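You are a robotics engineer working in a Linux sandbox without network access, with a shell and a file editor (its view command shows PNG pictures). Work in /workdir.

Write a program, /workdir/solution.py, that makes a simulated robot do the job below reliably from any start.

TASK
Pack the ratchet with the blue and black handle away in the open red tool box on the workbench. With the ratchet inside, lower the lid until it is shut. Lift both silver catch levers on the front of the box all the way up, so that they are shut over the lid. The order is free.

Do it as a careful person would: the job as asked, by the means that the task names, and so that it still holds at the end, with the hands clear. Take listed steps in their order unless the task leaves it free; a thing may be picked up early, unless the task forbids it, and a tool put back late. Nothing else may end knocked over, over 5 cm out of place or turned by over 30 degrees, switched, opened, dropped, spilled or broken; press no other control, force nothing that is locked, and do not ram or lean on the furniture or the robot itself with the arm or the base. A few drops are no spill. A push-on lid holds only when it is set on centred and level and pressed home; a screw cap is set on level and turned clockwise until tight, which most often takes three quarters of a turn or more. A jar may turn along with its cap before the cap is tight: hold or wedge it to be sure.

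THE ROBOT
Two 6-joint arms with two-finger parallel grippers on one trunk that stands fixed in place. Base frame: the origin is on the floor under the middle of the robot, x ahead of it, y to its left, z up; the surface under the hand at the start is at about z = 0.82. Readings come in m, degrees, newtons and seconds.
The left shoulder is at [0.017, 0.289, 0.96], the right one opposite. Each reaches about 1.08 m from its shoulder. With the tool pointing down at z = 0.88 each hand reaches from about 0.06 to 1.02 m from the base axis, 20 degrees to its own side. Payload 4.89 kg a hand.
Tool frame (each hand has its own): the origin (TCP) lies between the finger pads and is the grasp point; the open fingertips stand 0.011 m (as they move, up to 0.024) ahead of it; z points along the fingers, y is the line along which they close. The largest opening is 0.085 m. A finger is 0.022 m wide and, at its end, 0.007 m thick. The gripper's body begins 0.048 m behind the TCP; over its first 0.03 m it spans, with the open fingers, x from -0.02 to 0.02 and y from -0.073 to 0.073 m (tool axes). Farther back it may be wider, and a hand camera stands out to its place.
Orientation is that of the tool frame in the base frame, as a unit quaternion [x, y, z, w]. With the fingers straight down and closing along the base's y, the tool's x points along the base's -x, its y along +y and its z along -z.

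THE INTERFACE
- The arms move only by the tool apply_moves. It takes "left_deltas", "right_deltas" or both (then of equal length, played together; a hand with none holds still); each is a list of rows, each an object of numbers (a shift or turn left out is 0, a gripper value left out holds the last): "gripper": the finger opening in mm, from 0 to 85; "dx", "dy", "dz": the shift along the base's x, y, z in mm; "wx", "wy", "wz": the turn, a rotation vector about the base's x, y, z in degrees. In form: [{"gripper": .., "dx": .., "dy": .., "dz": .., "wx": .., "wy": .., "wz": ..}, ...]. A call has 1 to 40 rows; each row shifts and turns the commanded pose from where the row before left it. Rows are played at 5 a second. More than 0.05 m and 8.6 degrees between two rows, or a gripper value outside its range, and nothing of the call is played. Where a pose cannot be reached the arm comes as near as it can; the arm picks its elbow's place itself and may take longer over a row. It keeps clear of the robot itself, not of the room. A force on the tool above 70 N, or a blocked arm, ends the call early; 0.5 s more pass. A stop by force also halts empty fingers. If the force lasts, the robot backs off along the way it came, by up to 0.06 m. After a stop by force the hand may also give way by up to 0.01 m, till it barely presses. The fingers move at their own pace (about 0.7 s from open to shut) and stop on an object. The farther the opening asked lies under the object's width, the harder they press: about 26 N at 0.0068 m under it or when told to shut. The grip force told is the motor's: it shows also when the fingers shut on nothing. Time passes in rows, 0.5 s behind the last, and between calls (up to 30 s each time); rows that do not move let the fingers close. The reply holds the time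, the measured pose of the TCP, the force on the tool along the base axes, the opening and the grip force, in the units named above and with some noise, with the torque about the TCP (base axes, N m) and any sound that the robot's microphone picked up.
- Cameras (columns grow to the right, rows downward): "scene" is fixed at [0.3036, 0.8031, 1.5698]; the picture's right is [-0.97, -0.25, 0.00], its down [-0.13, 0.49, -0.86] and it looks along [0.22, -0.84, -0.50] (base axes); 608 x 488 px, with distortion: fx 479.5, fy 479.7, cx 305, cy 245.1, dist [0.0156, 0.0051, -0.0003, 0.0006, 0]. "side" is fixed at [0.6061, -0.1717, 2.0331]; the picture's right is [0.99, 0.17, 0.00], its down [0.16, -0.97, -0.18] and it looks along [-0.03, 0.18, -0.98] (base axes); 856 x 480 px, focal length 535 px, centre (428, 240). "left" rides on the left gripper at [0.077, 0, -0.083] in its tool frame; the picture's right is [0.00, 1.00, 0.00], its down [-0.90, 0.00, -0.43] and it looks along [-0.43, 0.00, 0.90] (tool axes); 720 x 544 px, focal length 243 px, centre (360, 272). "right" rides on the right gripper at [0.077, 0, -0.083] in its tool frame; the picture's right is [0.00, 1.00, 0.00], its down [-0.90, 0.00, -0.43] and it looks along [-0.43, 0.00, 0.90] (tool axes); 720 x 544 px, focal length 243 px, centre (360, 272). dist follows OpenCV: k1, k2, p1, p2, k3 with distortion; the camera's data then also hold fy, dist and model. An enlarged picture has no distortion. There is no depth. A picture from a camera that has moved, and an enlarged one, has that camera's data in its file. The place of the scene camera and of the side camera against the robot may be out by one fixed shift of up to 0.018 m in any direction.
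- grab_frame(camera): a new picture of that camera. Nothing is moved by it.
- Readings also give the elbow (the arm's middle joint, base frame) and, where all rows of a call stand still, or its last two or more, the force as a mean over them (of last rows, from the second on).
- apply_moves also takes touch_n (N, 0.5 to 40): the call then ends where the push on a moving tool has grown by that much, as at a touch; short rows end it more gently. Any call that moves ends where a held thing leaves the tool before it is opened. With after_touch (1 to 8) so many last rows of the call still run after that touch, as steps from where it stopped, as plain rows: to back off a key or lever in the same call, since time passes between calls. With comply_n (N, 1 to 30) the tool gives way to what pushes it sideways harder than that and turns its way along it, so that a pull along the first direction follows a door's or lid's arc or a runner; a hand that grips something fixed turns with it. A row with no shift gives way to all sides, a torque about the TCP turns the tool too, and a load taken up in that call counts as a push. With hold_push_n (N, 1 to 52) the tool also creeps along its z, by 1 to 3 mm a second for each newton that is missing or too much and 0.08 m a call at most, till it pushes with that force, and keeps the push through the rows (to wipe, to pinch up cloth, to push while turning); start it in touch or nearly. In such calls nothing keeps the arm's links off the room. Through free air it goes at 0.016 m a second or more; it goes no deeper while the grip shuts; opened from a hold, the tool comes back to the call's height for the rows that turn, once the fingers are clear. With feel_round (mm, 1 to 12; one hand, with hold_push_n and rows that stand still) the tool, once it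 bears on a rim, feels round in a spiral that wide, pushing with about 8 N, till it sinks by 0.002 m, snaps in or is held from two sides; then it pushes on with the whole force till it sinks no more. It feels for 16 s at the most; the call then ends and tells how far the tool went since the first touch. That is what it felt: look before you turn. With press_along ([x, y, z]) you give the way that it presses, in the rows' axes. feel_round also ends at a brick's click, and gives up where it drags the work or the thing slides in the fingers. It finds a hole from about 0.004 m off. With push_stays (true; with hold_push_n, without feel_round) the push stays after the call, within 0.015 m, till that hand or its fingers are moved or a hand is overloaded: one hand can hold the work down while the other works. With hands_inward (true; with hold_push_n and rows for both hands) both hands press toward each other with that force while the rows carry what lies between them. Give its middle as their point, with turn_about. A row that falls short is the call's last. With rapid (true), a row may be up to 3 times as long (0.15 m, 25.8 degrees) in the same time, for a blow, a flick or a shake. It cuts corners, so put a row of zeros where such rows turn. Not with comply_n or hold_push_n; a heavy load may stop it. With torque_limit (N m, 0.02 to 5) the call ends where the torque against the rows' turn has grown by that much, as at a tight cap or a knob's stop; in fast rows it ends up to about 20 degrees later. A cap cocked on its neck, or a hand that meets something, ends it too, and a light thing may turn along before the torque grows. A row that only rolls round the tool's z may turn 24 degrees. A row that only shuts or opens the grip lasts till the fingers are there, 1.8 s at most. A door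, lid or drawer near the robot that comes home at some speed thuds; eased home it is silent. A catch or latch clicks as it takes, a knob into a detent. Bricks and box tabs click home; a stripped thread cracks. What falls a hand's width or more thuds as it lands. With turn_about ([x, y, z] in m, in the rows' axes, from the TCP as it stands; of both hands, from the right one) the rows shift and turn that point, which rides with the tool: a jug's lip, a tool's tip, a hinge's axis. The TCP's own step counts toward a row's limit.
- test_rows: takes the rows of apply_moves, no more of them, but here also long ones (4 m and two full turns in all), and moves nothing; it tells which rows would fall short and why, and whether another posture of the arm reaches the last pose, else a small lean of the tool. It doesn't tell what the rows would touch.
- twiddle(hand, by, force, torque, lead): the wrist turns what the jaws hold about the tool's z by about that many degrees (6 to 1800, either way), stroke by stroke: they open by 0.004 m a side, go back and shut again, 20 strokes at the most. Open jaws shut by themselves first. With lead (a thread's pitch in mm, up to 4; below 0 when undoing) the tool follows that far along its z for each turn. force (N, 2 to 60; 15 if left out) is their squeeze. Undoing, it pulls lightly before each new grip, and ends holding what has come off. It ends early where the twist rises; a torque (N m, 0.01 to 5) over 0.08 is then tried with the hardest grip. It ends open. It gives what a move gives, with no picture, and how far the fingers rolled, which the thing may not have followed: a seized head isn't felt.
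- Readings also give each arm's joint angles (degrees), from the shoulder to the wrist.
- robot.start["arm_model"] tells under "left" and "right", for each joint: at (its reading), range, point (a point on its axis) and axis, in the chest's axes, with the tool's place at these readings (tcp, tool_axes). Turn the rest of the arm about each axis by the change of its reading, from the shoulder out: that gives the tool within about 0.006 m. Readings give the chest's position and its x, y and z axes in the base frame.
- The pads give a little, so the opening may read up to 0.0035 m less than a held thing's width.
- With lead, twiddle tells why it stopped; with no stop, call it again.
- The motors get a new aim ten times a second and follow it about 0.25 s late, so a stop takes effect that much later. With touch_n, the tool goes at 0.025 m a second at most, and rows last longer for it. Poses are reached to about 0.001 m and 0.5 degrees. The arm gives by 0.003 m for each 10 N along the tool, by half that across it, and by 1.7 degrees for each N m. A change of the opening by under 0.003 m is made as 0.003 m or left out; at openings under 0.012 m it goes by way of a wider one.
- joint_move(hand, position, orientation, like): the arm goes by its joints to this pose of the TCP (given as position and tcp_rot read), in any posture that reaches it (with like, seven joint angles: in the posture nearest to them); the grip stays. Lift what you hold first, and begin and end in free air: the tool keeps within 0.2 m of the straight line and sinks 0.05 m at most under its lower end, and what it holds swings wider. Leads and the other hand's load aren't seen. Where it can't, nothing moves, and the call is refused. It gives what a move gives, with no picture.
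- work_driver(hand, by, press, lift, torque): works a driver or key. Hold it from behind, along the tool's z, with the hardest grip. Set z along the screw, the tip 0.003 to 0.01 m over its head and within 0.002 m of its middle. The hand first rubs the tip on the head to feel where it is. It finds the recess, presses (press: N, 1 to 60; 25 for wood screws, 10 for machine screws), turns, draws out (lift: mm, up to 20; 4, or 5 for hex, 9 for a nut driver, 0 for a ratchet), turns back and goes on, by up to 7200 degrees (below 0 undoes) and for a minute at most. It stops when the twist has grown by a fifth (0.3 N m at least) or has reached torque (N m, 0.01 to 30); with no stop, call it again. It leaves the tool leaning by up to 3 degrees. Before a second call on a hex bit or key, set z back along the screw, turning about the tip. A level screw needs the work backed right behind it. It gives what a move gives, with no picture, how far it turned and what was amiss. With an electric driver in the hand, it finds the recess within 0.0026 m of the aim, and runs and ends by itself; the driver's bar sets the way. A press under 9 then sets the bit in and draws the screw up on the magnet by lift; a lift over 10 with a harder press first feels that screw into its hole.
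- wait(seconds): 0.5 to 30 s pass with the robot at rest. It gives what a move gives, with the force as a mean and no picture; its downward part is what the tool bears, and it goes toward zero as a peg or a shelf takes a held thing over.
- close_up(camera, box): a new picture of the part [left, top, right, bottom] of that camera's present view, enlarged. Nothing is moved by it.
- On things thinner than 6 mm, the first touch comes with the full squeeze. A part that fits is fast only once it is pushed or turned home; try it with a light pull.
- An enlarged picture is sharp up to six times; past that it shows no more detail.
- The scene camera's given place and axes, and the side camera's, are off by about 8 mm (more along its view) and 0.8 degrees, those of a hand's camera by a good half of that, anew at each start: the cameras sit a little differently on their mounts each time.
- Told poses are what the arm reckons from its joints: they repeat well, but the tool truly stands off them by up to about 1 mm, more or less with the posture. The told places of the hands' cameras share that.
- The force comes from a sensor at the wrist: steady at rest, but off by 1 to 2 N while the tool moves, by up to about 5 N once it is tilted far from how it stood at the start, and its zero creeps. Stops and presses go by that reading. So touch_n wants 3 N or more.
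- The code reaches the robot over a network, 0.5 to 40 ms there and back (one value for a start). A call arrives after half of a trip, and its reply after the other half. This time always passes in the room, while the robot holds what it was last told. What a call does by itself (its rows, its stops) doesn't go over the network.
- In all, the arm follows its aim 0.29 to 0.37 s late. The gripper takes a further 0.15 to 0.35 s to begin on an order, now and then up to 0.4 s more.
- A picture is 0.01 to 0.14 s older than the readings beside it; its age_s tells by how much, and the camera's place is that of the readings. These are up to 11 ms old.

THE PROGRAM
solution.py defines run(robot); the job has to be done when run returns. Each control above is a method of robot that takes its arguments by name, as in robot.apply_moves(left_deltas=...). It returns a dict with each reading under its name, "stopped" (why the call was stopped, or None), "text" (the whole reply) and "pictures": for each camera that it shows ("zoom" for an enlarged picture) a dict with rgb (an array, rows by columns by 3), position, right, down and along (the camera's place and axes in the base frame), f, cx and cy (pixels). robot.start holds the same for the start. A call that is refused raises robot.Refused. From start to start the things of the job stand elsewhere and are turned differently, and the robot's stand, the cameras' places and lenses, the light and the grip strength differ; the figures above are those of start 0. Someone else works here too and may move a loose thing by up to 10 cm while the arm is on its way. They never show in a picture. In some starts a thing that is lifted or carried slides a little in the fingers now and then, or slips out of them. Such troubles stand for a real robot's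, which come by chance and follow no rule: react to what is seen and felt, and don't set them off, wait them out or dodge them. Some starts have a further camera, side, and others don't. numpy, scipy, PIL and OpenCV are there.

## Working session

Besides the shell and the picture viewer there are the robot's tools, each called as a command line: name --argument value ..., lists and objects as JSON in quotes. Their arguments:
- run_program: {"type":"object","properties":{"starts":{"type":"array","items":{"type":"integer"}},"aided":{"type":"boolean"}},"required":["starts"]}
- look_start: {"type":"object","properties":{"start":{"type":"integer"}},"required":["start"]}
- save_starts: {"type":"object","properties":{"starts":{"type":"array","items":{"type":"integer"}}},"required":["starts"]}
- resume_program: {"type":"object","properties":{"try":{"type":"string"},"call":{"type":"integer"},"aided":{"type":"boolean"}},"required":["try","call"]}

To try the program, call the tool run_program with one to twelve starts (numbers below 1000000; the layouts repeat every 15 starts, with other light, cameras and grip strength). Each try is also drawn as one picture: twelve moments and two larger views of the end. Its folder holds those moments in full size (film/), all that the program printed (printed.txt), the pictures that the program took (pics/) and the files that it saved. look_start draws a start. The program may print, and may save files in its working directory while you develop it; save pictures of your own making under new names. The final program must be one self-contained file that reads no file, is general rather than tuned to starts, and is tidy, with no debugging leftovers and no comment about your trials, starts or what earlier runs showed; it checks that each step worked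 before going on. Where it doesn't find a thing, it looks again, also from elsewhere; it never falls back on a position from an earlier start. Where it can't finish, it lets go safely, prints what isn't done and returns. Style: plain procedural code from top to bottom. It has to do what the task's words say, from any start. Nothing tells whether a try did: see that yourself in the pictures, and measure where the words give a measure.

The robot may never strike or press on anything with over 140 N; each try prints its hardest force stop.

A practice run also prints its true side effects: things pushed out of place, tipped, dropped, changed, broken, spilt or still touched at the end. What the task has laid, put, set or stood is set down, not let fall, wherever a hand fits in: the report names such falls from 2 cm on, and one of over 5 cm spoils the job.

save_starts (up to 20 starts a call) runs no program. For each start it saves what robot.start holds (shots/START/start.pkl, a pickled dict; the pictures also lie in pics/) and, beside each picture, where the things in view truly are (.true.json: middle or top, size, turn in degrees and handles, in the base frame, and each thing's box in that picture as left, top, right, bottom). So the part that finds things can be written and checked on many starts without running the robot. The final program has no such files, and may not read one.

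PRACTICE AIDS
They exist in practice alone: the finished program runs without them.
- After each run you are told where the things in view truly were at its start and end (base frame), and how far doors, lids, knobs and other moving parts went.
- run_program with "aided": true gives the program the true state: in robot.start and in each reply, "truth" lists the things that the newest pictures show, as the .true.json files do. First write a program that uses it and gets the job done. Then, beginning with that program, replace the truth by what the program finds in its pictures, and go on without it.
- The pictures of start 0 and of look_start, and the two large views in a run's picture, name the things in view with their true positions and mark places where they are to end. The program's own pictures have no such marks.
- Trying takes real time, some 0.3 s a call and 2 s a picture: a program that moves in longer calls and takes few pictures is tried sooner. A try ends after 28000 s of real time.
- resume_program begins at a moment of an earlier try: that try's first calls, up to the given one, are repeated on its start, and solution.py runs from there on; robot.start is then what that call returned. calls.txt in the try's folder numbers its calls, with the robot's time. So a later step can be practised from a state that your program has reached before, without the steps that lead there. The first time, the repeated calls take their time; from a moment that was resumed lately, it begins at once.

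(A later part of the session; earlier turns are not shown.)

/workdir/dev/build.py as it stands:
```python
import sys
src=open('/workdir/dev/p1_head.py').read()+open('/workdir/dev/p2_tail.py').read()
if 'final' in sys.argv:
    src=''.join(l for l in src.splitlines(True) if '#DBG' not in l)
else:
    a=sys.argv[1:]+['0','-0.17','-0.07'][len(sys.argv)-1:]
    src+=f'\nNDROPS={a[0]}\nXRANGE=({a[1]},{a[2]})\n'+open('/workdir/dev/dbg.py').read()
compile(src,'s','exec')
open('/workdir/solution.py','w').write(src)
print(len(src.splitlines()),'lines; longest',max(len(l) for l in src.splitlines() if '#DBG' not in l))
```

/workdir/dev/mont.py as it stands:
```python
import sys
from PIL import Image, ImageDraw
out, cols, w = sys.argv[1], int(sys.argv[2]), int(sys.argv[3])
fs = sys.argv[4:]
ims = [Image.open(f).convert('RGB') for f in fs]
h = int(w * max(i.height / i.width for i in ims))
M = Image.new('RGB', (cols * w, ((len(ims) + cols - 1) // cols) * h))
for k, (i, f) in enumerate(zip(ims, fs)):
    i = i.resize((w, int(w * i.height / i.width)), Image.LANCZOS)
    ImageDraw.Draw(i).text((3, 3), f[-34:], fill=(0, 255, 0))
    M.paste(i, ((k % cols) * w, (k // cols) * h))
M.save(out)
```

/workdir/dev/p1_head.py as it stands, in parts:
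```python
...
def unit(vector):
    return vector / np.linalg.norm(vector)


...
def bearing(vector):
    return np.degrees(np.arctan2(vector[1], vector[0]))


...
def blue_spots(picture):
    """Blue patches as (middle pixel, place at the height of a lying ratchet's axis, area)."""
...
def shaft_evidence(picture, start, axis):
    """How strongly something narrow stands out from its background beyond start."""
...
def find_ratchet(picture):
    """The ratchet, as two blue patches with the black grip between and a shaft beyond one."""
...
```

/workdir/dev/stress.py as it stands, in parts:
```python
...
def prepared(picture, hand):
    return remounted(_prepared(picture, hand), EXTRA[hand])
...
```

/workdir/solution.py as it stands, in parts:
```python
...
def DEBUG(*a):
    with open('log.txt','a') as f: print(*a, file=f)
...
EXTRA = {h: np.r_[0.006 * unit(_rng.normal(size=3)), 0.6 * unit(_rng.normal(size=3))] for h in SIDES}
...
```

run_program --starts '[4014,4011,4012,4013,4005,4008,4006,4007,4009,4010]' --aided true

```text
start 4014: the program ran to its end; ended at 137 s after 64 calls; force stops 0; side effects: none; picture: runs/025_start4014/film.png
truly, at the start (base frame, m): ratchet middle [0.477, -0.329, 0.836], turned -132.0 degrees; tool box top [0.73, 0.13, 0.822], turned 90.0 degrees; tool box lid middle [0.901, 0.13, 1.037], turned to 105.0 degrees (shut 0.0, open 105.0); left tool box catch middle [0.603, 0.25, 0.902], turned to 100.0 degrees (shut 0.0, open 100.0); right tool box catch middle [0.603, 0.01, 0.902], turned to 100.0 degrees (shut 0.0, open 100.0)
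truly, at the end (base frame, m): ratchet middle [0.729, 0.083, 0.839], turned -91.0 degrees; tool box top [0.728, 0.13, 0.822], turned 90.0 degrees; tool box lid middle [0.725, 0.13, 0.987], turned to -0.0 degrees (shut 0.0, open 105.0); left tool box catch middle [0.618, 0.25, 0.938], turned to 0.0 degrees (shut 0.0, open 100.0); right tool box catch middle [0.618, 0.01, 0.938], turned to 0.2 degrees (shut 0.0, open 100.0); 13 mm spanner middle [0.42, -0.45, 0.824], turned 0.0 degrees
truly, parts that move: tool box lid turns from 0 (shut) to 105 (open) degrees: 105 at the start, -0 to 105 on the way, -0 at the end; left tool box catch turns from 0 (shut) to 100 (open) degrees: 100 at the start, 0 to 100 on the way, 0 at the end; right tool box catch turns from 0 (shut) to 100 (open) degrees: 100 at the start, 0.2 to 100 on the way, 0.2 at the end
The ratchet is packed, the lid is down and both catches are shut.

start 4011: the program ran to its end; ended at 171 s after 89 calls; force stops 0; side effects: none; picture: runs/025_start4011/film.png
truly, at the start (base frame, m): ratchet middle [0.463, -0.264, 0.836], turned -179.0 degrees; tool box top [0.78, 0.13, 0.822], turned 90.0 degrees; tool box lid middle [0.951, 0.13, 1.037], turned to 105.0 degrees (shut 0.0, open 105.0); left tool box catch middle [0.653, 0.25, 0.902], turned to 100.0 degrees (shut 0.0, open 100.0); right tool box catch middle [0.653, 0.01, 0.902], turned to 100.0 degrees (shut 0.0, open 100.0)
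truly, at the end (base frame, m): ratchet middle [0.781, 0.132, 0.839], turned -90.0 degrees; tool box top [0.78, 0.13, 0.822], turned 90.0 degrees; tool box lid middle [0.777, 0.13, 0.987], turned to -0.0 degrees (shut 0.0, open 105.0); left tool box catch middle [0.67, 0.25, 0.938], turned to 0.0 degrees (shut 0.0, open 100.0); right tool box catch middle [0.67, 0.01, 0.938], turned to 0.2 degrees (shut 0.0, open 100.0)
truly, parts that move: tool box lid turns from 0 (shut) to 105 (open) degrees: 105 at the start, -0 to 105 on the way, -0 at the end; left tool box catch turns from 0 (shut) to 100 (open) degrees: 100 at the start, 0 to 100 on the way, 0 at the end; right tool box catch turns from 0 (shut) to 100 (open) degrees: 100 at the start, 0.2 to 100 on the way, 0.2 at the end
The ratchet slipped out of the fingers; looking for it again.
The ratchet slipped out of the fingers; looking for it again.
The ratchet is packed, the lid is down and both catches are shut.

start 4012: the program ran to its end; ended at 169 s after 89 calls; force stops 0; side effects: none; picture: runs/025_start4012/film.png
truly, at the start (base frame, m): ratchet middle [0.459, -0.355, 0.836], turned -38.0 degrees; tool box top [0.741, 0.165, 0.822], turned 84.0 degrees; tool box lid middle [0.911, 0.147, 1.037], turned to 105.0 degrees (shut 0.0, open 105.0); left tool box catch middle [0.627, 0.297, 0.902], turned to 100.0 degrees (shut 0.0, open 100.0); right tool box catch middle [0.602, 0.059, 0.902], turned to 100.0 degrees (shut 0.0, open 100.0)
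truly, at the end (base frame, m): ratchet middle [0.741, 0.165, 0.839], turned -96.0 degrees; tool box top [0.74, 0.165, 0.822], turned 84.0 degrees; tool box lid middle [0.737, 0.165, 0.987], turned to -0.0 degrees (shut 0.0, open 105.0); left tool box catch middle [0.643, 0.296, 0.938], turned to 0.0 degrees (shut 0.0, open 100.0); right tool box catch middle [0.618, 0.057, 0.938], turned to 0.2 degrees (shut 0.0, open 100.0); 13 mm spanner middle [0.47, -0.5, 0.824], turned 0.0 degrees
truly, parts that move: tool box lid turns from 0 (shut) to 105 (open) degrees: 105 at the start, -0 to 105 on the way, -0 at the end; left tool box catch turns from 0 (shut) to 100 (open) degrees: 100 at the start, 0 to 100 on the way, 0 at the end; right tool box catch turns from 0 (shut) to 100 (open) degrees: 100 at the start, 0.2 to 100 on the way, 0.2 at the end
The ratchet slipped out of the fingers; looking for it again.
The ratchet slipped out of the fingers; looking for it again.
The ratchet is packed, the lid is down and both catches are shut.

start 4013: the program ran to its end; ended at 135 s after 64 calls; force stops 0; side effects: none; picture: runs/025_start4013/film.png
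truly, at the start (base frame, m): ratchet middle [0.458, -0.239, 0.836], turned 18.0 degrees; tool box top [0.73, 0.08, 0.822], turned 90.0 degrees; tool box lid middle [0.901, 0.08, 1.037], turned to 105.0 degrees (shut 0.0, open 105.0); left tool box catch middle [0.603, 0.2, 0.902], turned to 100.0 degrees (shut 0.0, open 100.0); right tool box catch middle [0.603, -0.04, 0.902], turned to 100.0 degrees (shut 0.0, open 100.0)
truly, at the end (base frame, m): ratchet middle [0.732, 0.031, 0.839], turned 90.0 degrees; tool box top [0.73, 0.08, 0.822], turned 90.0 degrees; tool box lid middle [0.727, 0.08, 0.987], turned to -0.0 degrees (shut 0.0, open 105.0); left tool box catch middle [0.62, 0.2, 0.938], turned to 0.0 degrees (shut 0.0, open 100.0); right tool box catch middle [0.62, -0.04, 0.938], turned to 0.0 degrees (shut 0.0, open 100.0); 13 mm spanner middle [0.42, -0.5, 0.824], turned 0.0 degrees
truly, parts that move: tool box lid turns from 0 (shut) to 105 (open) degrees: 105 at the start, -0 to 105 on the way, -0 at the end; left tool box catch turns from 0 (shut) to 100 (open) degrees: 100 at the start, 0 to 100 on the way, 0 at the end; right tool box catch turns from 0 (shut) to 100 (open) degrees: 100 at the start, -0 to 100 on the way, 0 at the end
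The ratchet is packed, the lid is down and both catches are shut.

start 4005: the program ran to its end; ended at 137 s after 64 calls; force stops 0; side effects: none; picture: runs/025_start4005/film.png
truly, at the start (base frame, m): ratchet middle [0.35, -0.161, 0.836], turned 106.0 degrees; tool box top [0.68, 0.08, 0.822], turned 90.0 degrees; tool box lid middle [0.851, 0.08, 1.037], turned to 105.0 degrees (shut 0.0, open 105.0); left tool box catch middle [0.553, 0.2, 0.902], turned to 100.0 degrees (shut 0.0, open 100.0); right tool box catch middle [0.553, -0.04, 0.902], turned to 100.0 degrees (shut 0.0, open 100.0)
truly, at the end (base frame, m): ratchet middle [0.678, 0.082, 0.839], turned 90.0 degrees; tool box top [0.679, 0.08, 0.822], turned 90.0 degrees; tool box lid middle [0.676, 0.08, 0.987], turned to -0.0 degrees (shut 0.0, open 105.0); left tool box catch middle [0.569, 0.2, 0.938], turned to 0.0 degrees (shut 0.0, open 100.0); right tool box catch middle [0.568, -0.04, 0.938], turned to 0.2 degrees (shut 0.0, open 100.0); 13 mm spanner middle [0.37, -0.5, 0.824], turned 0.0 degrees
truly, parts that move: tool box lid turns from 0 (shut) to 105 (open) degrees: 105 at the start, -0 to 105 on the way, -0 at the end; left tool box catch turns from 0 (shut) to 100 (open) degrees: 100 at the start, 0 to 100 on the way, 0 at the end; right tool box catch turns from 0 (shut) to 100 (open) degrees: 100 at the start, 0.2 to 100 on the way, 0.2 at the end
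The ratchet is packed, the lid is down and both catches are shut.

start 4008: the program ran to its end; ended at 137 s after 64 calls; force stops 0; side effects: none; picture: runs/025_start4008/film.png
truly, at the start (base frame, m): ratchet middle [0.473, -0.105, 0.836], turned -128.0 degrees; tool box top [0.73, 0.08, 0.822], turned 90.0 degrees; tool box lid middle [0.901, 0.08, 1.037], turned to 105.0 degrees (shut 0.0, open 105.0); left tool box catch middle [0.603, 0.2, 0.902], turned to 100.0 degrees (shut 0.0, open 100.0); right tool box catch middle [0.603, -0.04, 0.902], turned to 100.0 degrees (shut 0.0, open 100.0)
truly, at the end (base frame, m): ratchet middle [0.731, 0.079, 0.839], turned -89.0 degrees; tool box top [0.73, 0.08, 0.822], turned 90.0 degrees; tool box lid middle [0.727, 0.08, 0.987], turned to -0.0 degrees (shut 0.0, open 105.0); left tool box catch middle [0.62, 0.2, 0.938], turned to 0.0 degrees (shut 0.0, open 100.0); right tool box catch middle [0.62, -0.04, 0.938], turned to 0.2 degrees (shut 0.0, open 100.0); 13 mm spanner middle [0.42, -0.5, 0.824], turned 0.0 degrees
truly, parts that move: tool box lid turns from 0 (shut) to 105 (open) degrees: 105 at the start, -0 to 105 on the way, -0 at the end; left tool box catch turns from 0 (shut) to 100 (open) degrees: 100 at the start, 0 to 100 on the way, 0 at the end; right tool box catch turns from 0 (shut) to 100 (open) degrees: 100 at the start, 0.2 to 100 on the way, 0.2 at the end
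The ratchet is packed, the lid is down and both catches are shut.

start 4006: the program ran to its end; ended at 125 s after 62 calls; force stops 0; side effects: none; picture: runs/025_start4006/film.png
truly, at the start (base frame, m): ratchet middle [0.355, 0.046, 0.836], turned -165.0 degrees; tool box top [0.73, 0.18, 0.822], turned 90.0 degrees; tool box lid middle [0.901, 0.18, 1.037], turned to 105.0 degrees (shut 0.0, open 105.0); left tool box catch middle [0.603, 0.3, 0.902], turned to 100.0 degrees (shut 0.0, open 100.0); right tool box catch middle [0.603, 0.06, 0.902], turned to 100.0 degrees (shut 0.0, open 100.0)
truly, at the end (base frame, m): ratchet middle [0.728, 0.184, 0.839], turned -90.0 degrees; tool box top [0.728, 0.18, 0.822], turned 90.0 degrees; tool box lid middle [0.725, 0.18, 0.987], turned to -0.0 degrees (shut 0.0, open 105.0); left tool box catch middle [0.618, 0.3, 0.938], turned to 0.0 degrees (shut 0.0, open 100.0); right tool box catch middle [0.618, 0.06, 0.938], turned to 0.2 degrees (shut 0.0, open 100.0)
truly, parts that move: tool box lid turns from 0 (shut) to 105 (open) degrees: 105 at the start, -0 to 105 on the way, -0 at the end; left tool box catch turns from 0 (shut) to 100 (open) degrees: 100 at the start, 0 to 100 on the way, 0 at the end; right tool box catch turns from 0 (shut) to 100 (open) degrees: 100 at the start, 0.2 to 100 on the way, 0.2 at the end
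The ratchet is packed, the lid is down and both catches are shut.

start 4007: the program ran to its end; ended at 146 s after 72 calls; force stops 0; side effects: none; picture: runs/025_start4007/film.png
truly, at the start (base frame, m): ratchet middle [0.334, -0.082, 0.836], turned 39.0 degrees; tool box top [0.73, 0.13, 0.822], turned 90.0 degrees; tool box lid middle [0.901, 0.13, 1.037], turned to 105.0 degrees (shut 0.0, open 105.0); left tool box catch middle [0.603, 0.25, 0.902], turned to 100.0 degrees (shut 0.0, open 100.0); right tool box catch middle [0.603, 0.01, 0.902], turned to 100.0 degrees (shut 0.0, open 100.0)
truly, at the end (base frame, m): ratchet middle [0.727, 0.131, 0.839], turned 91.0 degrees; tool box top [0.728, 0.13, 0.822], turned 90.0 degrees; tool box lid middle [0.726, 0.13, 0.987], turned to -0.0 degrees (shut 0.0, open 105.0); left tool box catch middle [0.619, 0.25, 0.938], turned to 0.0 degrees (shut 0.0, open 100.0); right tool box catch middle [0.618, 0.01, 0.938], turned to 0.2 degrees (shut 0.0, open 100.0); 13 mm spanner middle [0.42, -0.45, 0.824], turned 0.0 degrees
truly, parts that move: tool box lid turns from 0 (shut) to 105 (open) degrees: 105 at the start, -0 to 105 on the way, -0 at the end; left tool box catch turns from 0 (shut) to 100 (open) degrees: 100 at the start, 0 to 100 on the way, 0 at the end; right tool box catch turns from 0 (shut) to 100 (open) degrees: 100 at the start, 0.2 to 100 on the way, 0.2 at the end
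The ratchet could not be taken where it was seen; looking again.
The ratchet is packed, the lid is down and both catches are shut.

start 4009: the program ran to its end; ended at 145 s after 75 calls; force stops 0; side effects: none; picture: runs/025_start4009/film.png
truly, at the start (base frame, m): ratchet middle [0.473, 0.033, 0.836], turned -119.0 degrees; tool box top [0.68, 0.18, 0.822], turned 90.0 degrees; tool box lid middle [0.851, 0.18, 1.037], turned to 105.0 degrees (shut 0.0, open 105.0); left tool box catch middle [0.553, 0.3, 0.902], turned to 100.0 degrees (shut 0.0, open 100.0); right tool box catch middle [0.553, 0.06, 0.902], turned to 100.0 degrees (shut 0.0, open 100.0)
truly, at the end (base frame, m): ratchet middle [0.68, 0.181, 0.839], turned -90.0 degrees; tool box top [0.679, 0.18, 0.822], turned 90.0 degrees; tool box lid middle [0.677, 0.18, 0.987], turned to -0.0 degrees (shut 0.0, open 105.0); left tool box catch middle [0.57, 0.3, 0.938], turned to 0.0 degrees (shut 0.0, open 100.0); right tool box catch middle [0.569, 0.06, 0.938], turned to 0.2 degrees (shut 0.0, open 100.0); 13 mm spanner middle [0.37, -0.4, 0.824], turned 0.0 degrees
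truly, parts that move: tool box lid turns from 0 (shut) to 105 (open) degrees: 105 at the start, -0 to 105 on the way, -0 at the end; left tool box catch turns from 0 (shut) to 100 (open) degrees: 100 at the start, 0 to 100 on the way, 0 at the end; right tool box catch turns from 0 (shut) to 100 (open) degrees: 100 at the start, 0.2 to 100 on the way, 0.2 at the end
The ratchet slipped out of the fingers; looking for it again.
The ratchet is packed, the lid is down and both catches are shut.

start 4010: the program ran to its end; ended at 134 s after 71 calls; force stops 0; side effects: none; picture: runs/025_start4010/film.png
truly, at the start (base frame, m): ratchet middle [0.277, -0.055, 0.836], turned 113.0 degrees; tool box top [0.654, 0.104, 0.822], turned 92.0 degrees; tool box lid middle [0.825, 0.109, 1.037], turned to 105.0 degrees (shut 0.0, open 105.0); left tool box catch middle [0.523, 0.22, 0.902], turned to 100.0 degrees (shut 0.0, open 100.0); right tool box catch middle [0.53, -0.02, 0.902], turned to 100.0 degrees (shut 0.0, open 100.0)
truly, at the end (base frame, m): ratchet middle [0.656, 0.1, 0.839], turned 91.0 degrees; tool box top [0.654, 0.104, 0.822], turned 92.0 degrees; tool box lid middle [0.651, 0.104, 0.987], turned to -0.0 degrees (shut 0.0, open 105.0); left tool box catch middle [0.541, 0.22, 0.938], turned to 0.0 degrees (shut 0.0, open 100.0); right tool box catch middle [0.548, -0.02, 0.938], turned to 0.0 degrees (shut 0.0, open 100.0); 13 mm spanner middle [0.37, -0.5, 0.824], turned 0.0 degrees
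truly, parts that move: tool box lid turns from 0 (shut) to 105 (open) degrees: 105 at the start, -0 to 105 on the way, -0 at the end; left tool box catch turns from 0 (shut) to 100 (open) degrees: 100 at the start, -0 to 100 on the way, 0 at the end; right tool box catch turns from 0 (shut) to 100 (open) degrees: 100 at the start, -0 to 100 on the way, 0 at the end
The ratchet could not be taken where it was seen; looking again.
The ratchet is packed, the lid is down and both catches are shut.
```

```bash
cd /workdir && python3 dev/logs.py 025 | cut -c1-170
```

```text
== 025_start4005
   extra {'left': [-0.1, 0.1, -6.0, 0.4, 0.5, 0.0], 'right': [0.2, -5.8, 1.5, -0.3, 0.3, -0.4]}
     box err mm [ 0.8  7.1 -1.8] yaw -0.19 lid 104.4 [105.0, 100.0, 100.0]
   held [24.  1. 10.] tilt 6 [0.997, 1.05] 0.0161
== 025_start4006
   extra {'left': [-0.4, -3.8, 4.6, 0.2, 0.3, 0.5], 'right': [-2.4, 3.6, -4.2, 0.4, -0.3, 0.4]}
   held [-33.  -0.  12.] tilt 0 [1.008, 1.041] 0.0156
== 025_start4007
   extra {'left': [-4.3, -3.2, 2.7, -0.0, -0.4, 0.5], 'right': [-1.2, 2.6, 5.3, -0.2, 0.5, -0.2]}
     box err mm [-4.1  1.3  2.8] yaw 0.02 lid 105.2 [105.0, 100.0, 100.0]
   held [27. -0. 11.] tilt 11 [1.005, 1.045] 0.0161
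== 025_start4008
   extra {'left': [2.1, 4.5, -3.3, 0.5, -0.4, -0.1], 'right': [4.1, 3.9, 2.0, 0.5, 0.3, -0.2]}
     box err mm [-14.8  -3.4  -2. ] yaw 0.17 lid 104.8 [105.0, 100.0, 100.0]
== 025_start4009
   extra {'left': [4.2, 3.2, -2.8, -0.0, -0.0, -0.6], 'right': [0.3, 0.7, -6.0, -0.3, -0.5, -0.0]}
     box err mm [ 6.4 -5.6 -1.9] yaw -0.38 lid 105.4 [105.0, 100.0, 100.0]
     moved left t 35.0 [0.4254, 0.096, 1.0351] off 0.2612 12.0 F [0.1, -0.3, 0.1] w 0.0 stopped in row 5 : LOST p ['heard: thud']
== 025_start4010
   extra {'left': [-3.2, 0.8, 5.0, 0.2, -0.5, -0.3], 'right': [-5.6, 0.2, 2.1, -0.3, -0.5, 0.2]}
     box err mm [-1.6  6.6  1.4] yaw 0.20 lid 104.8 [105.0, 100.0, 100.0]
     ratchet None ([0.352, -0.078, 0.836], 128.0, 0)
     ratchet None ([0.352, -0.078, 0.836], 128.0, 0)
== 025_start4011
   extra {'left': [1.6, 5.7, -1.3, 0.1, 0.1, -0.6], 'right': [-3.8, -3.7, -2.8, -0.2, -0.5, 0.3]}
     moved right t 36.0 [0.4335, -0.2592, 0.9339] off 0.1011 0.4 F [-0.1, 0.7, -0.3] w 0.0 stopped in row 5 : LOST  []
   held [-26.   0.  12.] tilt 12 [1.004, 1.043] 0.0159
     moved right t 60.9 [0.7818, 0.0524, 0.9869] off 0.0780 7.2 F [-0.4, 0.3, 0.2] w 0.0 stopped in row 2 : LOST  ['heard: thud']
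   plan left 0.038 [-0.  0.  0.] False
== 025_start4012
   extra {'left': [-2.9, 4.6, 2.5, 0.0, -0.4, -0.4], 'right': [-2.7, -2.3, -4.9, -0.0, 0.2, -0.6]}
     box err mm [-1.   4.4 -2.5] yaw -0.55 lid 104.8 [105.0, 100.0, 100.0]
     moved right t 34.2 [0.4818, -0.368, 0.9386] off 0.0964 0.3 F [-0.6, 0.0, -0.1] w 0.0 stopped in row 5 : LOST  []
     moved right t 54.5 [0.5138, 0.1613, 1.0355] off 0.2317 0.6 F [0.1, -0.4, -0.5] w 0.0 stopped in row 17 : LOST ['heard: thud']
== 025_start4013
   extra {'left': [-1.1, 5.8, -1.1, 0.5, 0.3, 0.2], 'right': [-1.2, -5.3, 2.5, 0.6, -0.2, 0.0]}
     box err mm [-5.2  5.  -0.5] yaw 0.66 lid 104.4 [105.0, 100.0, 100.0]
== 025_start4014
   extra {'left': [-1.1, -5.9, -0.4, 0.4, 0.4, 0.1], 'right': [-2.2, 3.8, 4.1, 0.4, -0.1, -0.4]}
     box err mm [-5.1  3.6  1.2] yaw -0.19 lid 105.1 [105.0, 100.0, 100.0]
   held [-35.  -0.  11.] tilt 0 [1.007, 1.04] 0.0157
     moved left t 92.7 [0.602, 0.1276, 0.9728] off 0.0033 0.3 F [-11.1, 0.2, 4.1] w 0.0159  []
   fingers left 0.026 0.0261 [-8.4, 1.2, 0.4] []
```

```bash
cd /workdir && python3 dev/build.py final && python3 -m py_compile solution.py && grep -c "DBG\|DEBUG\|EXTRA\|truth" solution.py; diff dev/final_v1.py solution.py; cp solution.py dev/final_v2.py; md5sum solution.py
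```

```text
894 lines; longest 108
0
694c694
<     hand = grasp["hand"]
---
>     hand, just_measured = grasp["hand"], False
699,704c699,702
<         edges, seen = outline(look(job, hand), job["box"], 8)
<         if len(edges) < 0.6 * seen:
<             view_box(job, hand)
<         elif move(job, hand, way[-2:-1], touch_n=6) and set_down(job, hand, way[-1]):
<             return True
<         else:
---
>         edges, seen = outline(look(job, hand), job["box"], 18)
>         if just_measured or len(edges) > 0.6 * seen:
>             if move(job, hand, way[-2:-1], touch_n=6) and set_down(job, hand, way[-1]):
>                 return True
707a706
>         just_measured = view_box(job, hand) is not None
751c750
<     laid, missed, rakes = False, [], 0
---
>     laid, missed, rakes, holds = False, [], 0, 0
755,756c754,755
<         if inside and laid:
<             return True
---
>         if (inside and laid) or holds > 3:
>             return inside
767c766
<             laid, missed, rakes = move_ratchet(job, grasp, way, carry), [], 0
---
>             laid, missed, rakes, holds = move_ratchet(job, grasp, way, carry), [], 0, holds + 1
769a769
>                 holds = 0
a281ab69cdf997a7499933373deab625  solution.py
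```

run_program --starts '[5010,5011,5012,5013,5014,5015,5016,5017,5018,5019]' --aided false

```text
start 5010: the program ran to its end; ended at 156 s after 78 calls; force stops 0; side effects: none; picture: runs/026_start5010/film.png
truly, at the start (base frame, m): ratchet middle [0.35, -0.161, 0.836], turned 106.0 degrees; tool box top [0.68, 0.08, 0.822], turned 90.0 degrees; tool box lid middle [0.851, 0.08, 1.037], turned to 105.0 degrees (shut 0.0, open 105.0); left tool box catch middle [0.553, 0.2, 0.902], turned to 100.0 degrees (shut 0.0, open 100.0); right tool box catch middle [0.553, -0.04, 0.902], turned to 100.0 degrees (shut 0.0, open 100.0)
truly, at the end (base frame, m): ratchet middle [0.679, 0.078, 0.839], turned 89.0 degrees; tool box top [0.678, 0.08, 0.822], turned 90.0 degrees; tool box lid middle [0.676, 0.08, 0.987], turned to -0.0 degrees (shut 0.0, open 105.0); left tool box catch middle [0.569, 0.2, 0.938], turned to 0.0 degrees (shut 0.0, open 100.0); right tool box catch middle [0.569, -0.04, 0.938], turned to 0.2 degrees (shut 0.0, open 100.0); 13 mm spanner middle [0.37, -0.5, 0.824], turned 0.0 degrees
truly, parts that move: tool box lid turns from 0 (shut) to 105 (open) degrees: 105 at the start, -0 to 105 on the way, -0 at the end; left tool box catch turns from 0 (shut) to 100 (open) degrees: 100 at the start, 0 to 100 on the way, 0 at the end; right tool box catch turns from 0 (shut) to 100 (open) degrees: 100 at the start, 0.2 to 100 on the way, 0.2 at the end
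The ratchet slipped out of the fingers; looking for it again.
The ratchet is packed, the lid is down and both catches are shut.

start 5011: the program ran to its end; ended at 128 s after 62 calls; force stops 0; side effects: none; picture: runs/026_start5011/film.png
truly, at the start (base frame, m): ratchet middle [0.355, 0.046, 0.836], turned -165.0 degrees; tool box top [0.73, 0.18, 0.822], turned 90.0 degrees; tool box lid middle [0.901, 0.18, 1.037], turned to 105.0 degrees (shut 0.0, open 105.0); left tool box catch middle [0.603, 0.3, 0.902], turned to 100.0 degrees (shut 0.0, open 100.0); right tool box catch middle [0.603, 0.06, 0.902], turned to 100.0 degrees (shut 0.0, open 100.0)
truly, at the end (base frame, m): ratchet middle [0.729, 0.182, 0.839], turned -89.0 degrees; tool box top [0.729, 0.18, 0.822], turned 90.0 degrees; tool box lid middle [0.727, 0.18, 0.987], turned to -0.0 degrees (shut 0.0, open 105.0); left tool box catch middle [0.62, 0.3, 0.938], turned to 0.0 degrees (shut 0.0, open 100.0); right tool box catch middle [0.619, 0.06, 0.938], turned to 0.2 degrees (shut 0.0, open 100.0)
truly, parts that move: tool box lid turns from 0 (shut) to 105 (open) degrees: 105 at the start, -0 to 105 on the way, -0 at the end; left tool box catch turns from 0 (shut) to 100 (open) degrees: 100 at the start, 0 to 100 on the way, 0 at the end; right tool box catch turns from 0 (shut) to 100 (open) degrees: 100 at the start, 0.2 to 100 on the way, 0.2 at the end
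The ratchet is packed, the lid is down and both catches are shut.

start 5012: the program ran to its end; ended at 126 s after 62 calls; force stops 0; side effects: none; picture: runs/026_start5012/film.png
truly, at the start (base frame, m): ratchet middle [0.334, -0.082, 0.836], turned 39.0 degrees; tool box top [0.73, 0.13, 0.822], turned 90.0 degrees; tool box lid middle [0.901, 0.13, 1.037], turned to 105.0 degrees (shut 0.0, open 105.0); left tool box catch middle [0.603, 0.25, 0.902], turned to 100.0 degrees (shut 0.0, open 100.0); right tool box catch middle [0.603, 0.01, 0.902], turned to 100.0 degrees (shut 0.0, open 100.0)
truly, at the end (base frame, m): ratchet middle [0.731, 0.128, 0.839], turned 91.0 degrees; tool box top [0.73, 0.13, 0.822], turned 90.0 degrees; tool box lid middle [0.727, 0.13, 0.987], turned to -0.0 degrees (shut 0.0, open 105.0); left tool box catch middle [0.62, 0.25, 0.938], turned to 0.0 degrees (shut 0.0, open 100.0); right tool box catch middle [0.62, 0.01, 0.938], turned to 0.2 degrees (shut 0.0, open 100.0); 13 mm spanner middle [0.42, -0.45, 0.824], turned 0.0 degrees
truly, parts that move: tool box lid turns from 0 (shut) to 105 (open) degrees: 105 at the start, -0 to 105 on the way, -0 at the end; left tool box catch turns from 0 (shut) to 100 (open) degrees: 100 at the start, 0 to 100 on the way, 0 at the end; right tool box catch turns from 0 (shut) to 100 (open) degrees: 100 at the start, 0.2 to 100 on the way, 0.2 at the end
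The ratchet is packed, the lid is down and both catches are shut.

start 5013: the program ran to its end; ended at 149 s after 75 calls; force stops 0; side effects: none; picture: runs/026_start5013/film.png
truly, at the start (base frame, m): ratchet middle [0.473, -0.105, 0.836], turned -128.0 degrees; tool box top [0.73, 0.08, 0.822], turned 90.0 degrees; tool box lid middle [0.901, 0.08, 1.037], turned to 105.0 degrees (shut 0.0, open 105.0); left tool box catch middle [0.603, 0.2, 0.902], turned to 100.0 degrees (shut 0.0, open 100.0); right tool box catch middle [0.603, -0.04, 0.902], turned to 100.0 degrees (shut 0.0, open 100.0)
truly, at the end (base frame, m): ratchet middle [0.73, 0.084, 0.839], turned -90.0 degrees; tool box top [0.73, 0.08, 0.822], turned 90.0 degrees; tool box lid middle [0.727, 0.08, 0.987], turned to -0.0 degrees (shut 0.0, open 105.0); left tool box catch middle [0.62, 0.2, 0.938], turned to 0.0 degrees (shut 0.0, open 100.0); right tool box catch middle [0.62, -0.04, 0.938], turned to 0.2 degrees (shut 0.0, open 100.0); 13 mm spanner middle [0.42, -0.5, 0.824], turned 0.0 degrees
truly, parts that move: tool box lid turns from 0 (shut) to 105 (open) degrees: 105 at the start, -0 to 105 on the way, -0 at the end; left tool box catch turns from 0 (shut) to 100 (open) degrees: 100 at the start, 0 to 100 on the way, 0 at the end; right tool box catch turns from 0 (shut) to 100 (open) degrees: 100 at the start, 0.2 to 100 on the way, 0.2 at the end
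The ratchet could not be taken where it was seen; looking again.
The ratchet is packed, the lid is down and both catches are shut.

start 5014: the program ran to its end; ended at 170 s after 96 calls; force stops 0; side effects: none; picture: runs/026_start5014/film.png
truly, at the start (base frame, m): ratchet middle [0.473, 0.033, 0.836], turned -119.0 degrees; tool box top [0.68, 0.18, 0.822], turned 90.0 degrees; tool box lid middle [0.851, 0.18, 1.037], turned to 105.0 degrees (shut 0.0, open 105.0); left tool box catch middle [0.553, 0.3, 0.902], turned to 100.0 degrees (shut 0.0, open 100.0); right tool box catch middle [0.553, 0.06, 0.902], turned to 100.0 degrees (shut 0.0, open 100.0)
truly, at the end (base frame, m): ratchet middle [0.677, 0.18, 0.839], turned -97.0 degrees; tool box top [0.679, 0.18, 0.822], turned 90.0 degrees; tool box lid middle [0.676, 0.18, 0.987], turned to -0.0 degrees (shut 0.0, open 105.0); left tool box catch middle [0.569, 0.3, 0.938], turned to 0.0 degrees (shut 0.0, open 100.0); right tool box catch middle [0.569, 0.06, 0.938], turned to 0.2 degrees (shut 0.0, open 100.0); 13 mm spanner middle [0.37, -0.4, 0.824], turned 0.0 degrees
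truly, parts that move: tool box lid turns from 0 (shut) to 105 (open) degrees: 105 at the start, -0 to 105 on the way, -0 at the end; left tool box catch turns from 0 (shut) to 100 (open) degrees: 100 at the start, 0 to 100 on the way, 0 at the end; right tool box catch turns from 0 (shut) to 100 (open) degrees: 100 at the start, 0.2 to 100 on the way, 0.2 at the end
The ratchet could not be taken where it was seen; looking again.
The ratchet slipped out of the fingers; looking for it again.
The ratchet slipped out of the fingers; looking for it again.
The ratchet is packed, the lid is down and both catches are shut.

start 5015: the program ran to its end; ended at 130 s after 70 calls; force stops 0; side effects: none; picture: runs/026_start5015/film.png
truly, at the start (base frame, m): ratchet middle [0.277, -0.055, 0.836], turned 113.0 degrees; tool box top [0.654, 0.104, 0.822], turned 92.0 degrees; tool box lid middle [0.825, 0.109, 1.037], turned to 105.0 degrees (shut 0.0, open 105.0); left tool box catch middle [0.523, 0.22, 0.902], turned to 100.0 degrees (shut 0.0, open 100.0); right tool box catch middle [0.53, -0.02, 0.902], turned to 100.0 degrees (shut 0.0, open 100.0)
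truly, at the end (base frame, m): ratchet middle [0.655, 0.1, 0.839], turned 92.0 degrees; tool box top [0.654, 0.104, 0.822], turned 92.0 degrees; tool box lid middle [0.651, 0.104, 0.987], turned to -0.0 degrees (shut 0.0, open 105.0); left tool box catch middle [0.54, 0.22, 0.938], turned to 0.0 degrees (shut 0.0, open 100.0); right tool box catch middle [0.548, -0.019, 0.938], turned to 0.2 degrees (shut 0.0, open 100.0); 13 mm spanner middle [0.37, -0.5, 0.824], turned 0.0 degrees
truly, parts that move: tool box lid turns from 0 (shut) to 105 (open) degrees: 105 at the start, -0 to 105 on the way, -0 at the end; left tool box catch turns from 0 (shut) to 100 (open) degrees: 100 at the start, 0 to 100 on the way, 0 at the end; right tool box catch turns from 0 (shut) to 100 (open) degrees: 100 at the start, 0.2 to 100 on the way, 0.2 at the end
The ratchet could not be taken where it was seen; looking again.
The ratchet is packed, the lid is down and both catches are shut.

start 5016: the program ran to its end; ended at 134 s after 64 calls; force stops 0; side effects: none; picture: runs/026_start5016/film.png
truly, at the start (base frame, m): ratchet middle [0.463, -0.264, 0.836], turned -179.0 degrees; tool box top [0.78, 0.13, 0.822], turned 90.0 degrees; tool box lid middle [0.951, 0.13, 1.037], turned to 105.0 degrees (shut 0.0, open 105.0); left tool box catch middle [0.653, 0.25, 0.902], turned to 100.0 degrees (shut 0.0, open 100.0); right tool box catch middle [0.653, 0.01, 0.902], turned to 100.0 degrees (shut 0.0, open 100.0)
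truly, at the end (base frame, m): ratchet middle [0.779, 0.087, 0.839], turned -90.0 degrees; tool box top [0.779, 0.13, 0.822], turned 90.0 degrees; tool box lid middle [0.776, 0.13, 0.987], turned to -0.0 degrees (shut 0.0, open 105.0); left tool box catch middle [0.669, 0.25, 0.938], turned to 0.0 degrees (shut 0.0, open 100.0); right tool box catch middle [0.669, 0.01, 0.938], turned to 0.2 degrees (shut 0.0, open 100.0); 13 mm spanner middle [0.47, -0.45, 0.824], turned 0.0 degrees
truly, parts that move: tool box lid turns from 0 (shut) to 105 (open) degrees: 105 at the start, -0 to 105 on the way, -0 at the end; left tool box catch turns from 0 (shut) to 100 (open) degrees: 100 at the start, 0 to 100 on the way, 0 at the end; right tool box catch turns from 0 (shut) to 100 (open) degrees: 100 at the start, 0.2 to 100 on the way, 0.2 at the end
The ratchet is packed, the lid is down and both catches are shut.

start 5017: the program ran to its end; ended at 171 s after 89 calls; force stops 0; side effects: none; picture: runs/026_start5017/film.png
truly, at the start (base frame, m): ratchet middle [0.459, -0.355, 0.836], turned -38.0 degrees; tool box top [0.741, 0.165, 0.822], turned 84.0 degrees; tool box lid middle [0.911, 0.147, 1.037], turned to 105.0 degrees (shut 0.0, open 105.0); left tool box catch middle [0.627, 0.297, 0.902], turned to 100.0 degrees (shut 0.0, open 100.0); right tool box catch middle [0.602, 0.059, 0.902], turned to 100.0 degrees (shut 0.0, open 100.0)
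truly, at the end (base frame, m): ratchet middle [0.761, 0.163, 0.839], turned -96.0 degrees; tool box top [0.74, 0.165, 0.822], turned 84.0 degrees; tool box lid middle [0.737, 0.165, 0.987], turned to -0.0 degrees (shut 0.0, open 105.0); left tool box catch middle [0.643, 0.296, 0.938], turned to 0.0 degrees (shut 0.0, open 100.0); right tool box catch middle [0.618, 0.057, 0.938], turned to 0.2 degrees (shut 0.0, open 100.0); 13 mm spanner middle [0.47, -0.5, 0.824], turned 0.0 degrees
truly, parts that move: tool box lid turns from 0 (shut) to 105 (open) degrees: 105 at the start, -0 to 105 on the way, -0 at the end; left tool box catch turns from 0 (shut) to 100 (open) degrees: 100 at the start, 0 to 100 on the way, 0 at the end; right tool box catch turns from 0 (shut) to 100 (open) degrees: 100 at the start, 0.2 to 100 on the way, 0.2 at the end
The ratchet slipped out of the fingers; looking for it again.
The ratchet slipped out of the fingers; looking for it again.
The ratchet is packed, the lid is down and both catches are shut.

start 5018: the program ran to its end; ended at 135 s after 64 calls; force stops 0; side effects: none; picture: runs/026_start5018/film.png
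truly, at the start (base frame, m): ratchet middle [0.458, -0.239, 0.836], turned 18.0 degrees; tool box top [0.73, 0.08, 0.822], turned 90.0 degrees; tool box lid middle [0.901, 0.08, 1.037], turned to 105.0 degrees (shut 0.0, open 105.0); left tool box catch middle [0.603, 0.2, 0.902], turned to 100.0 degrees (shut 0.0, open 100.0); right tool box catch middle [0.603, -0.04, 0.902], turned to 100.0 degrees (shut 0.0, open 100.0)
truly, at the end (base frame, m): ratchet middle [0.731, 0.028, 0.839], turned 90.0 degrees; tool box top [0.729, 0.08, 0.822], turned 90.0 degrees; tool box lid middle [0.727, 0.08, 0.987], turned to -0.0 degrees (shut 0.0, open 105.0); left tool box catch middle [0.62, 0.2, 0.938], turned to 0.0 degrees (shut 0.0, open 100.0); right tool box catch middle [0.619, -0.04, 0.938], turned to 0.2 degrees (shut 0.0, open 100.0); 13 mm spanner middle [0.42, -0.5, 0.824], turned 0.0 degrees
truly, parts that move: tool box lid turns from 0 (shut) to 105 (open) degrees: 105 at the start, -0 to 105 on the way, -0 at the end; left tool box catch turns from 0 (shut) to 100 (open) degrees: 100 at the start, 0 to 100 on the way, 0 at the end; right tool box catch turns from 0 (shut) to 100 (open) degrees: 100 at the start, 0.2 to 100 on the way, 0.2 at the end
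The ratchet is packed, the lid is down and both catches are shut.

start 5019: the program ran to its end; ended at 131 s after 64 calls; force stops 0; side effects: none; picture: runs/026_start5019/film.png
truly, at the start (base frame, m): ratchet middle [0.477, -0.329, 0.836], turned -132.0 degrees; tool box top [0.73, 0.13, 0.822], turned 90.0 degrees; tool box lid middle [0.901, 0.13, 1.037], turned to 105.0 degrees (shut 0.0, open 105.0); left tool box catch middle [0.603, 0.25, 0.902], turned to 100.0 degrees (shut 0.0, open 100.0); right tool box catch middle [0.603, 0.01, 0.902], turned to 100.0 degrees (shut 0.0, open 100.0)
truly, at the end (base frame, m): ratchet middle [0.731, 0.078, 0.839], turned -91.0 degrees; tool box top [0.73, 0.13, 0.822], turned 90.0 degrees; tool box lid middle [0.727, 0.13, 0.987], turned to -0.0 degrees (shut 0.0, open 105.0); left tool box catch middle [0.62, 0.25, 0.938], turned to 0.0 degrees (shut 0.0, open 100.0); right tool box catch middle [0.62, 0.01, 0.938], turned to 0.0 degrees (shut 0.0, open 100.0); 13 mm spanner middle [0.42, -0.45, 0.824], turned 0.0 degrees
truly, parts that move: tool box lid turns from 0 (shut) to 105 (open) degrees: 105 at the start, -0 to 105 on the way, -0 at the end; left tool box catch turns from 0 (shut) to 100 (open) degrees: 100 at the start, 0 to 100 on the way, 0 at the end; right tool box catch turns from 0 (shut) to 100 (open) degrees: 100 at the start, 0 to 100 on the way, 0 at the end
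The ratchet is packed, the lid is down and both catches are shut.
```

```bash
cd /tmp/w && cat > track.py <<'EOF'
import sys, json, glob, os
import numpy as np
from PIL import Image
import importlib.util
spec=importlib.util.spec_from_file_location('s','/workdir/dev/final_v2.py'); S=importlib.util.module_from_spec(spec); spec.loader.exec_module(S)
def load(f):
    p={k:(np.array(v) if isinstance(v,list) else v) for k,v in json.load(open(f[:-4]+'.json')).items()}
    p['rgb']=np.array(Image.open(f).convert('RGB'))
    return S.prepared(p,'left' if 'left' in os.path.basename(f) else 'right')
for d in sys.argv[1:]:
    print(d)
    fs=sorted(f for f in glob.glob(f'/workdir/runs/{d}/pics/*.png') if ('left' in os.path.basename(f) or 'right' in os.path.basename(f)))
    for f in fs[2:11]:
        p=load(f); r=S.find_ratchet(p)
        print('  ',os.path.basename(f),'cam z %.2f'%p['position'][2], None if r is None else (r[0][:2].round(3).tolist(), round(S.bearing(r[1]))))
EOF
python3 track.py 026_start5013 026_start5014 026_start5015
```

```text
026_start5013
   005_left.png cam z 1.26 ([0.473, -0.097], -128)
   009_left.png cam z 1.26 None
   012_left.png cam z 1.26 ([0.476, -0.088], -128)
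   013_left.png cam z 1.26 ([0.476, -0.088], -128)
   018_right.png cam z 1.06 ([0.477, -0.102], -128)
   021_right.png cam z 0.99 ([0.477, -0.102], -128)
   025_right.png cam z 0.93 ([0.368, -0.054], -81)
   028_right.png cam z 1.12 ([0.367, -0.054], -82)
   032_right.png cam z 1.06 ([0.371, -0.055], -82)
026_start5014
   005_left.png cam z 1.26 ([0.475, 0.038], -120)
   009_left.png cam z 1.26 ([0.514, 0.113], 60)
   012_left.png cam z 1.26 ([0.473, 0.042], -121)
   013_left.png cam z 1.26 ([0.472, 0.042], -121)
   017_left.png cam z 1.06 ([0.475, 0.037], -120)
   019_left.png cam z 0.99 ([0.476, 0.036], -120)
   023_left.png cam z 0.93 None
   027_left.png cam z 1.12 None
   028_right.png cam z 1.33 ([0.516, -0.008], -124)
026_start5015
   005_left.png cam z 1.26 ([0.287, -0.062], 112)
   009_left.png cam z 1.26 ([0.292, -0.055], 112)
   012_left.png cam z 1.26 ([0.286, -0.059], 112)
   013_left.png cam z 1.26 ([0.286, -0.059], 113)
   017_left.png cam z 1.06 ([0.281, -0.06], 113)
   020_left.png cam z 0.99 ([0.28, -0.057], 114)
   023_left.png cam z 1.12 ([0.281, -0.061], 113)
   026_left.png cam z 1.06 ([0.281, -0.06], 113)
   029_left.png cam z 0.99 ([0.312, -0.132], -67)
```

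View /workdir/runs/026_start5019/film.png

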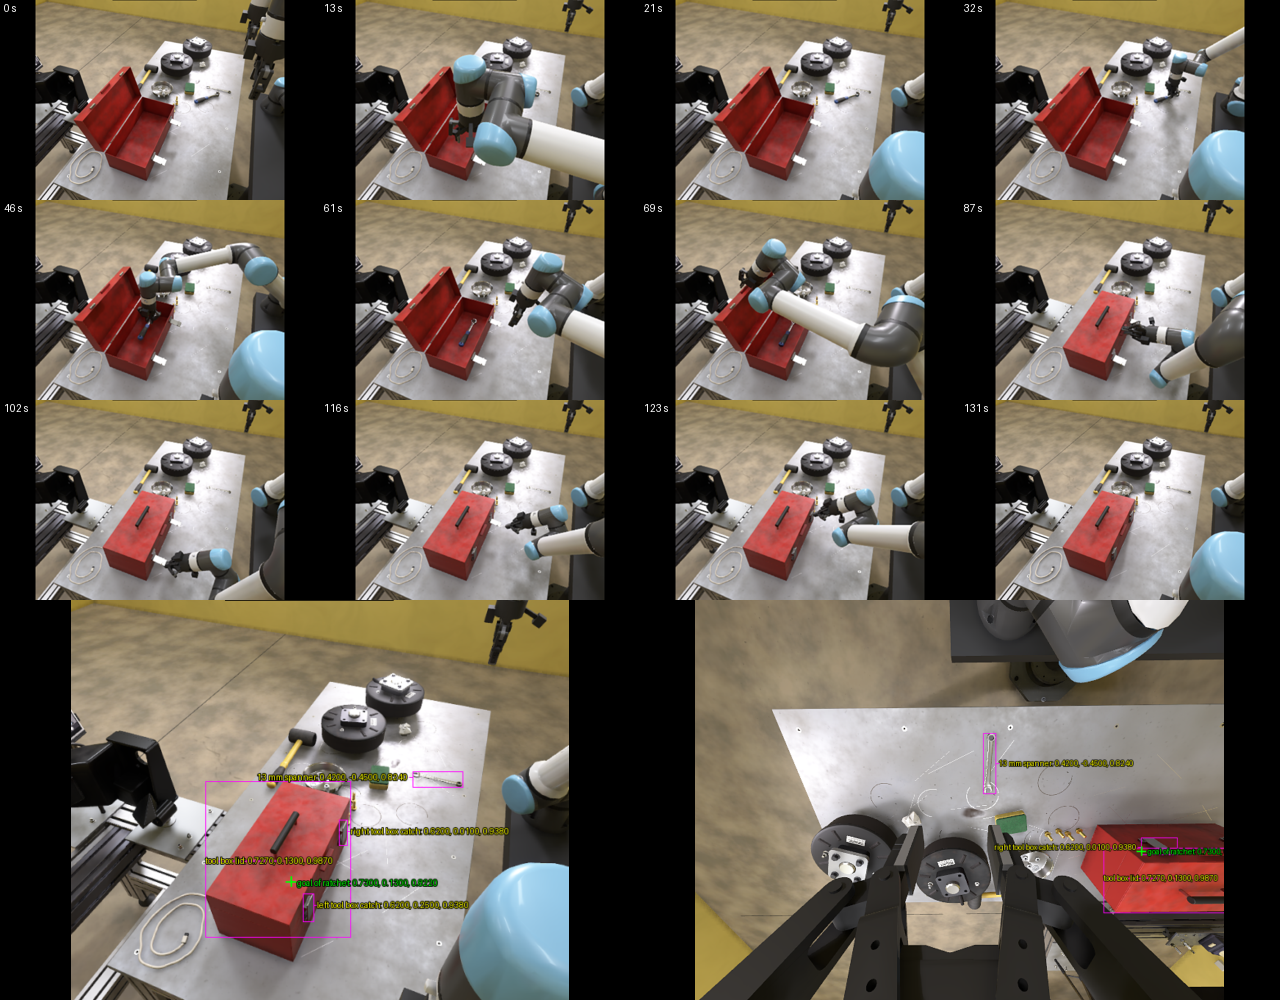

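```bash
cd /workdir/runs/026_start5015/pics && python3 /workdir/dev/mont.py /tmp/m1.png 2 720 017_left.png 020_left.png && cd /tmp/w && cat > ev.py <<'EOF'
import sys, json, glob, os
import numpy as np
from PIL import Image
from itertools import combinations
from multiprocessing import Pool
import importlib.util
spec=importlib.util.spec_from_file_location('s','/workdir/dev/final_v2.py'); S=importlib.util.module_from_spec(spec); spec.loader.exec_module(S)
def load(f):
    p={k:(np.array(v) if isinstance(v,list) else v) for k,v in json.load(open(f[:-4]+'.json')).items()}
    p['rgb']=np.array(Image.open(f).convert('RGB'))
    return S.prepared(p,'left' if 'left' in os.path.basename(f) else 'right')
for n in ('013','017','020','023','026','029'):
    p=load(f'/workdir/runs/026_start5015/pics/{n}_left.png')
    for a,b in combinations(S.blue_spots(p),2):
        ax=S.unit(b[1]-a[1])
        print(n,a[1][:2].round(3),b[1][:2].round(3),'span %.3f'%np.linalg.norm(b[1]-a[1]),'ev a %.3f b %.3f'%(S.shaft_evidence(p,a[1],-ax),S.shaft_evidence(p,b[1],ax)),'area %.0f %.0f'%(1e6*a[2],1e6*b[2]))
p=load(f'/workdir/runs/026_start5014/pics/009_left.png')
for a,b in combinations(S.blue_spots(p),2):
    ax=S.unit(b[1]-a[1])
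    print('5014',a[1][:2].round(3),b[1][:2].round(3),'span %.3f'%np.linalg.norm(b[1]-a[1]),'ev a %.3f b %.3f'%(S.shaft_evidence(p,a[1],-ax),S.shaft_evidence(p,b[1],ax)),'area %.0f %.0f'%(1e6*a[2],1e6*b[2]))
EOF
python3 ev.py
```

```text
013 [ 0.286 -0.059] [ 0.317 -0.134] span 0.081 ev a 0.236 b 0.021 area 530 354
017 [ 0.281 -0.06 ] [ 0.313 -0.134] span 0.081 ev a 0.194 b 0.003 area 455 228
017 [ 0.281 -0.06 ] [ 1.137 -0.302] span 0.890 ev a 0.119 b 0.000 area 455 432
017 [ 0.313 -0.134] [ 1.137 -0.302] span 0.842 ev a 0.092 b 0.000 area 228 432
020 [ 0.28  -0.057] [ 0.312 -0.132] span 0.081 ev a 0.215 b 0.247 area 402 148
023 [ 0.281 -0.061] [ 0.313 -0.136] span 0.081 ev a 0.186 b 0.024 area 472 271
026 [ 0.281 -0.06 ] [ 0.313 -0.134] span 0.081 ev a 0.199 b 0.002 area 449 224
026 [ 0.281 -0.06 ] [ 1.148 -0.3  ] span 0.900 ev a 0.127 b 0.000 area 449 1033
026 [ 0.313 -0.134] [ 1.148 -0.3  ] span 0.852 ev a 0.167 b 0.000 area 224 1033
029 [ 0.28  -0.057] [ 0.312 -0.132] span 0.082 ev a 0.225 b 0.258 area 406 152
5014 [0.514 0.113] [0.473 0.043] span 0.082 ev a 0.091 b 0.096 area 513 303
```

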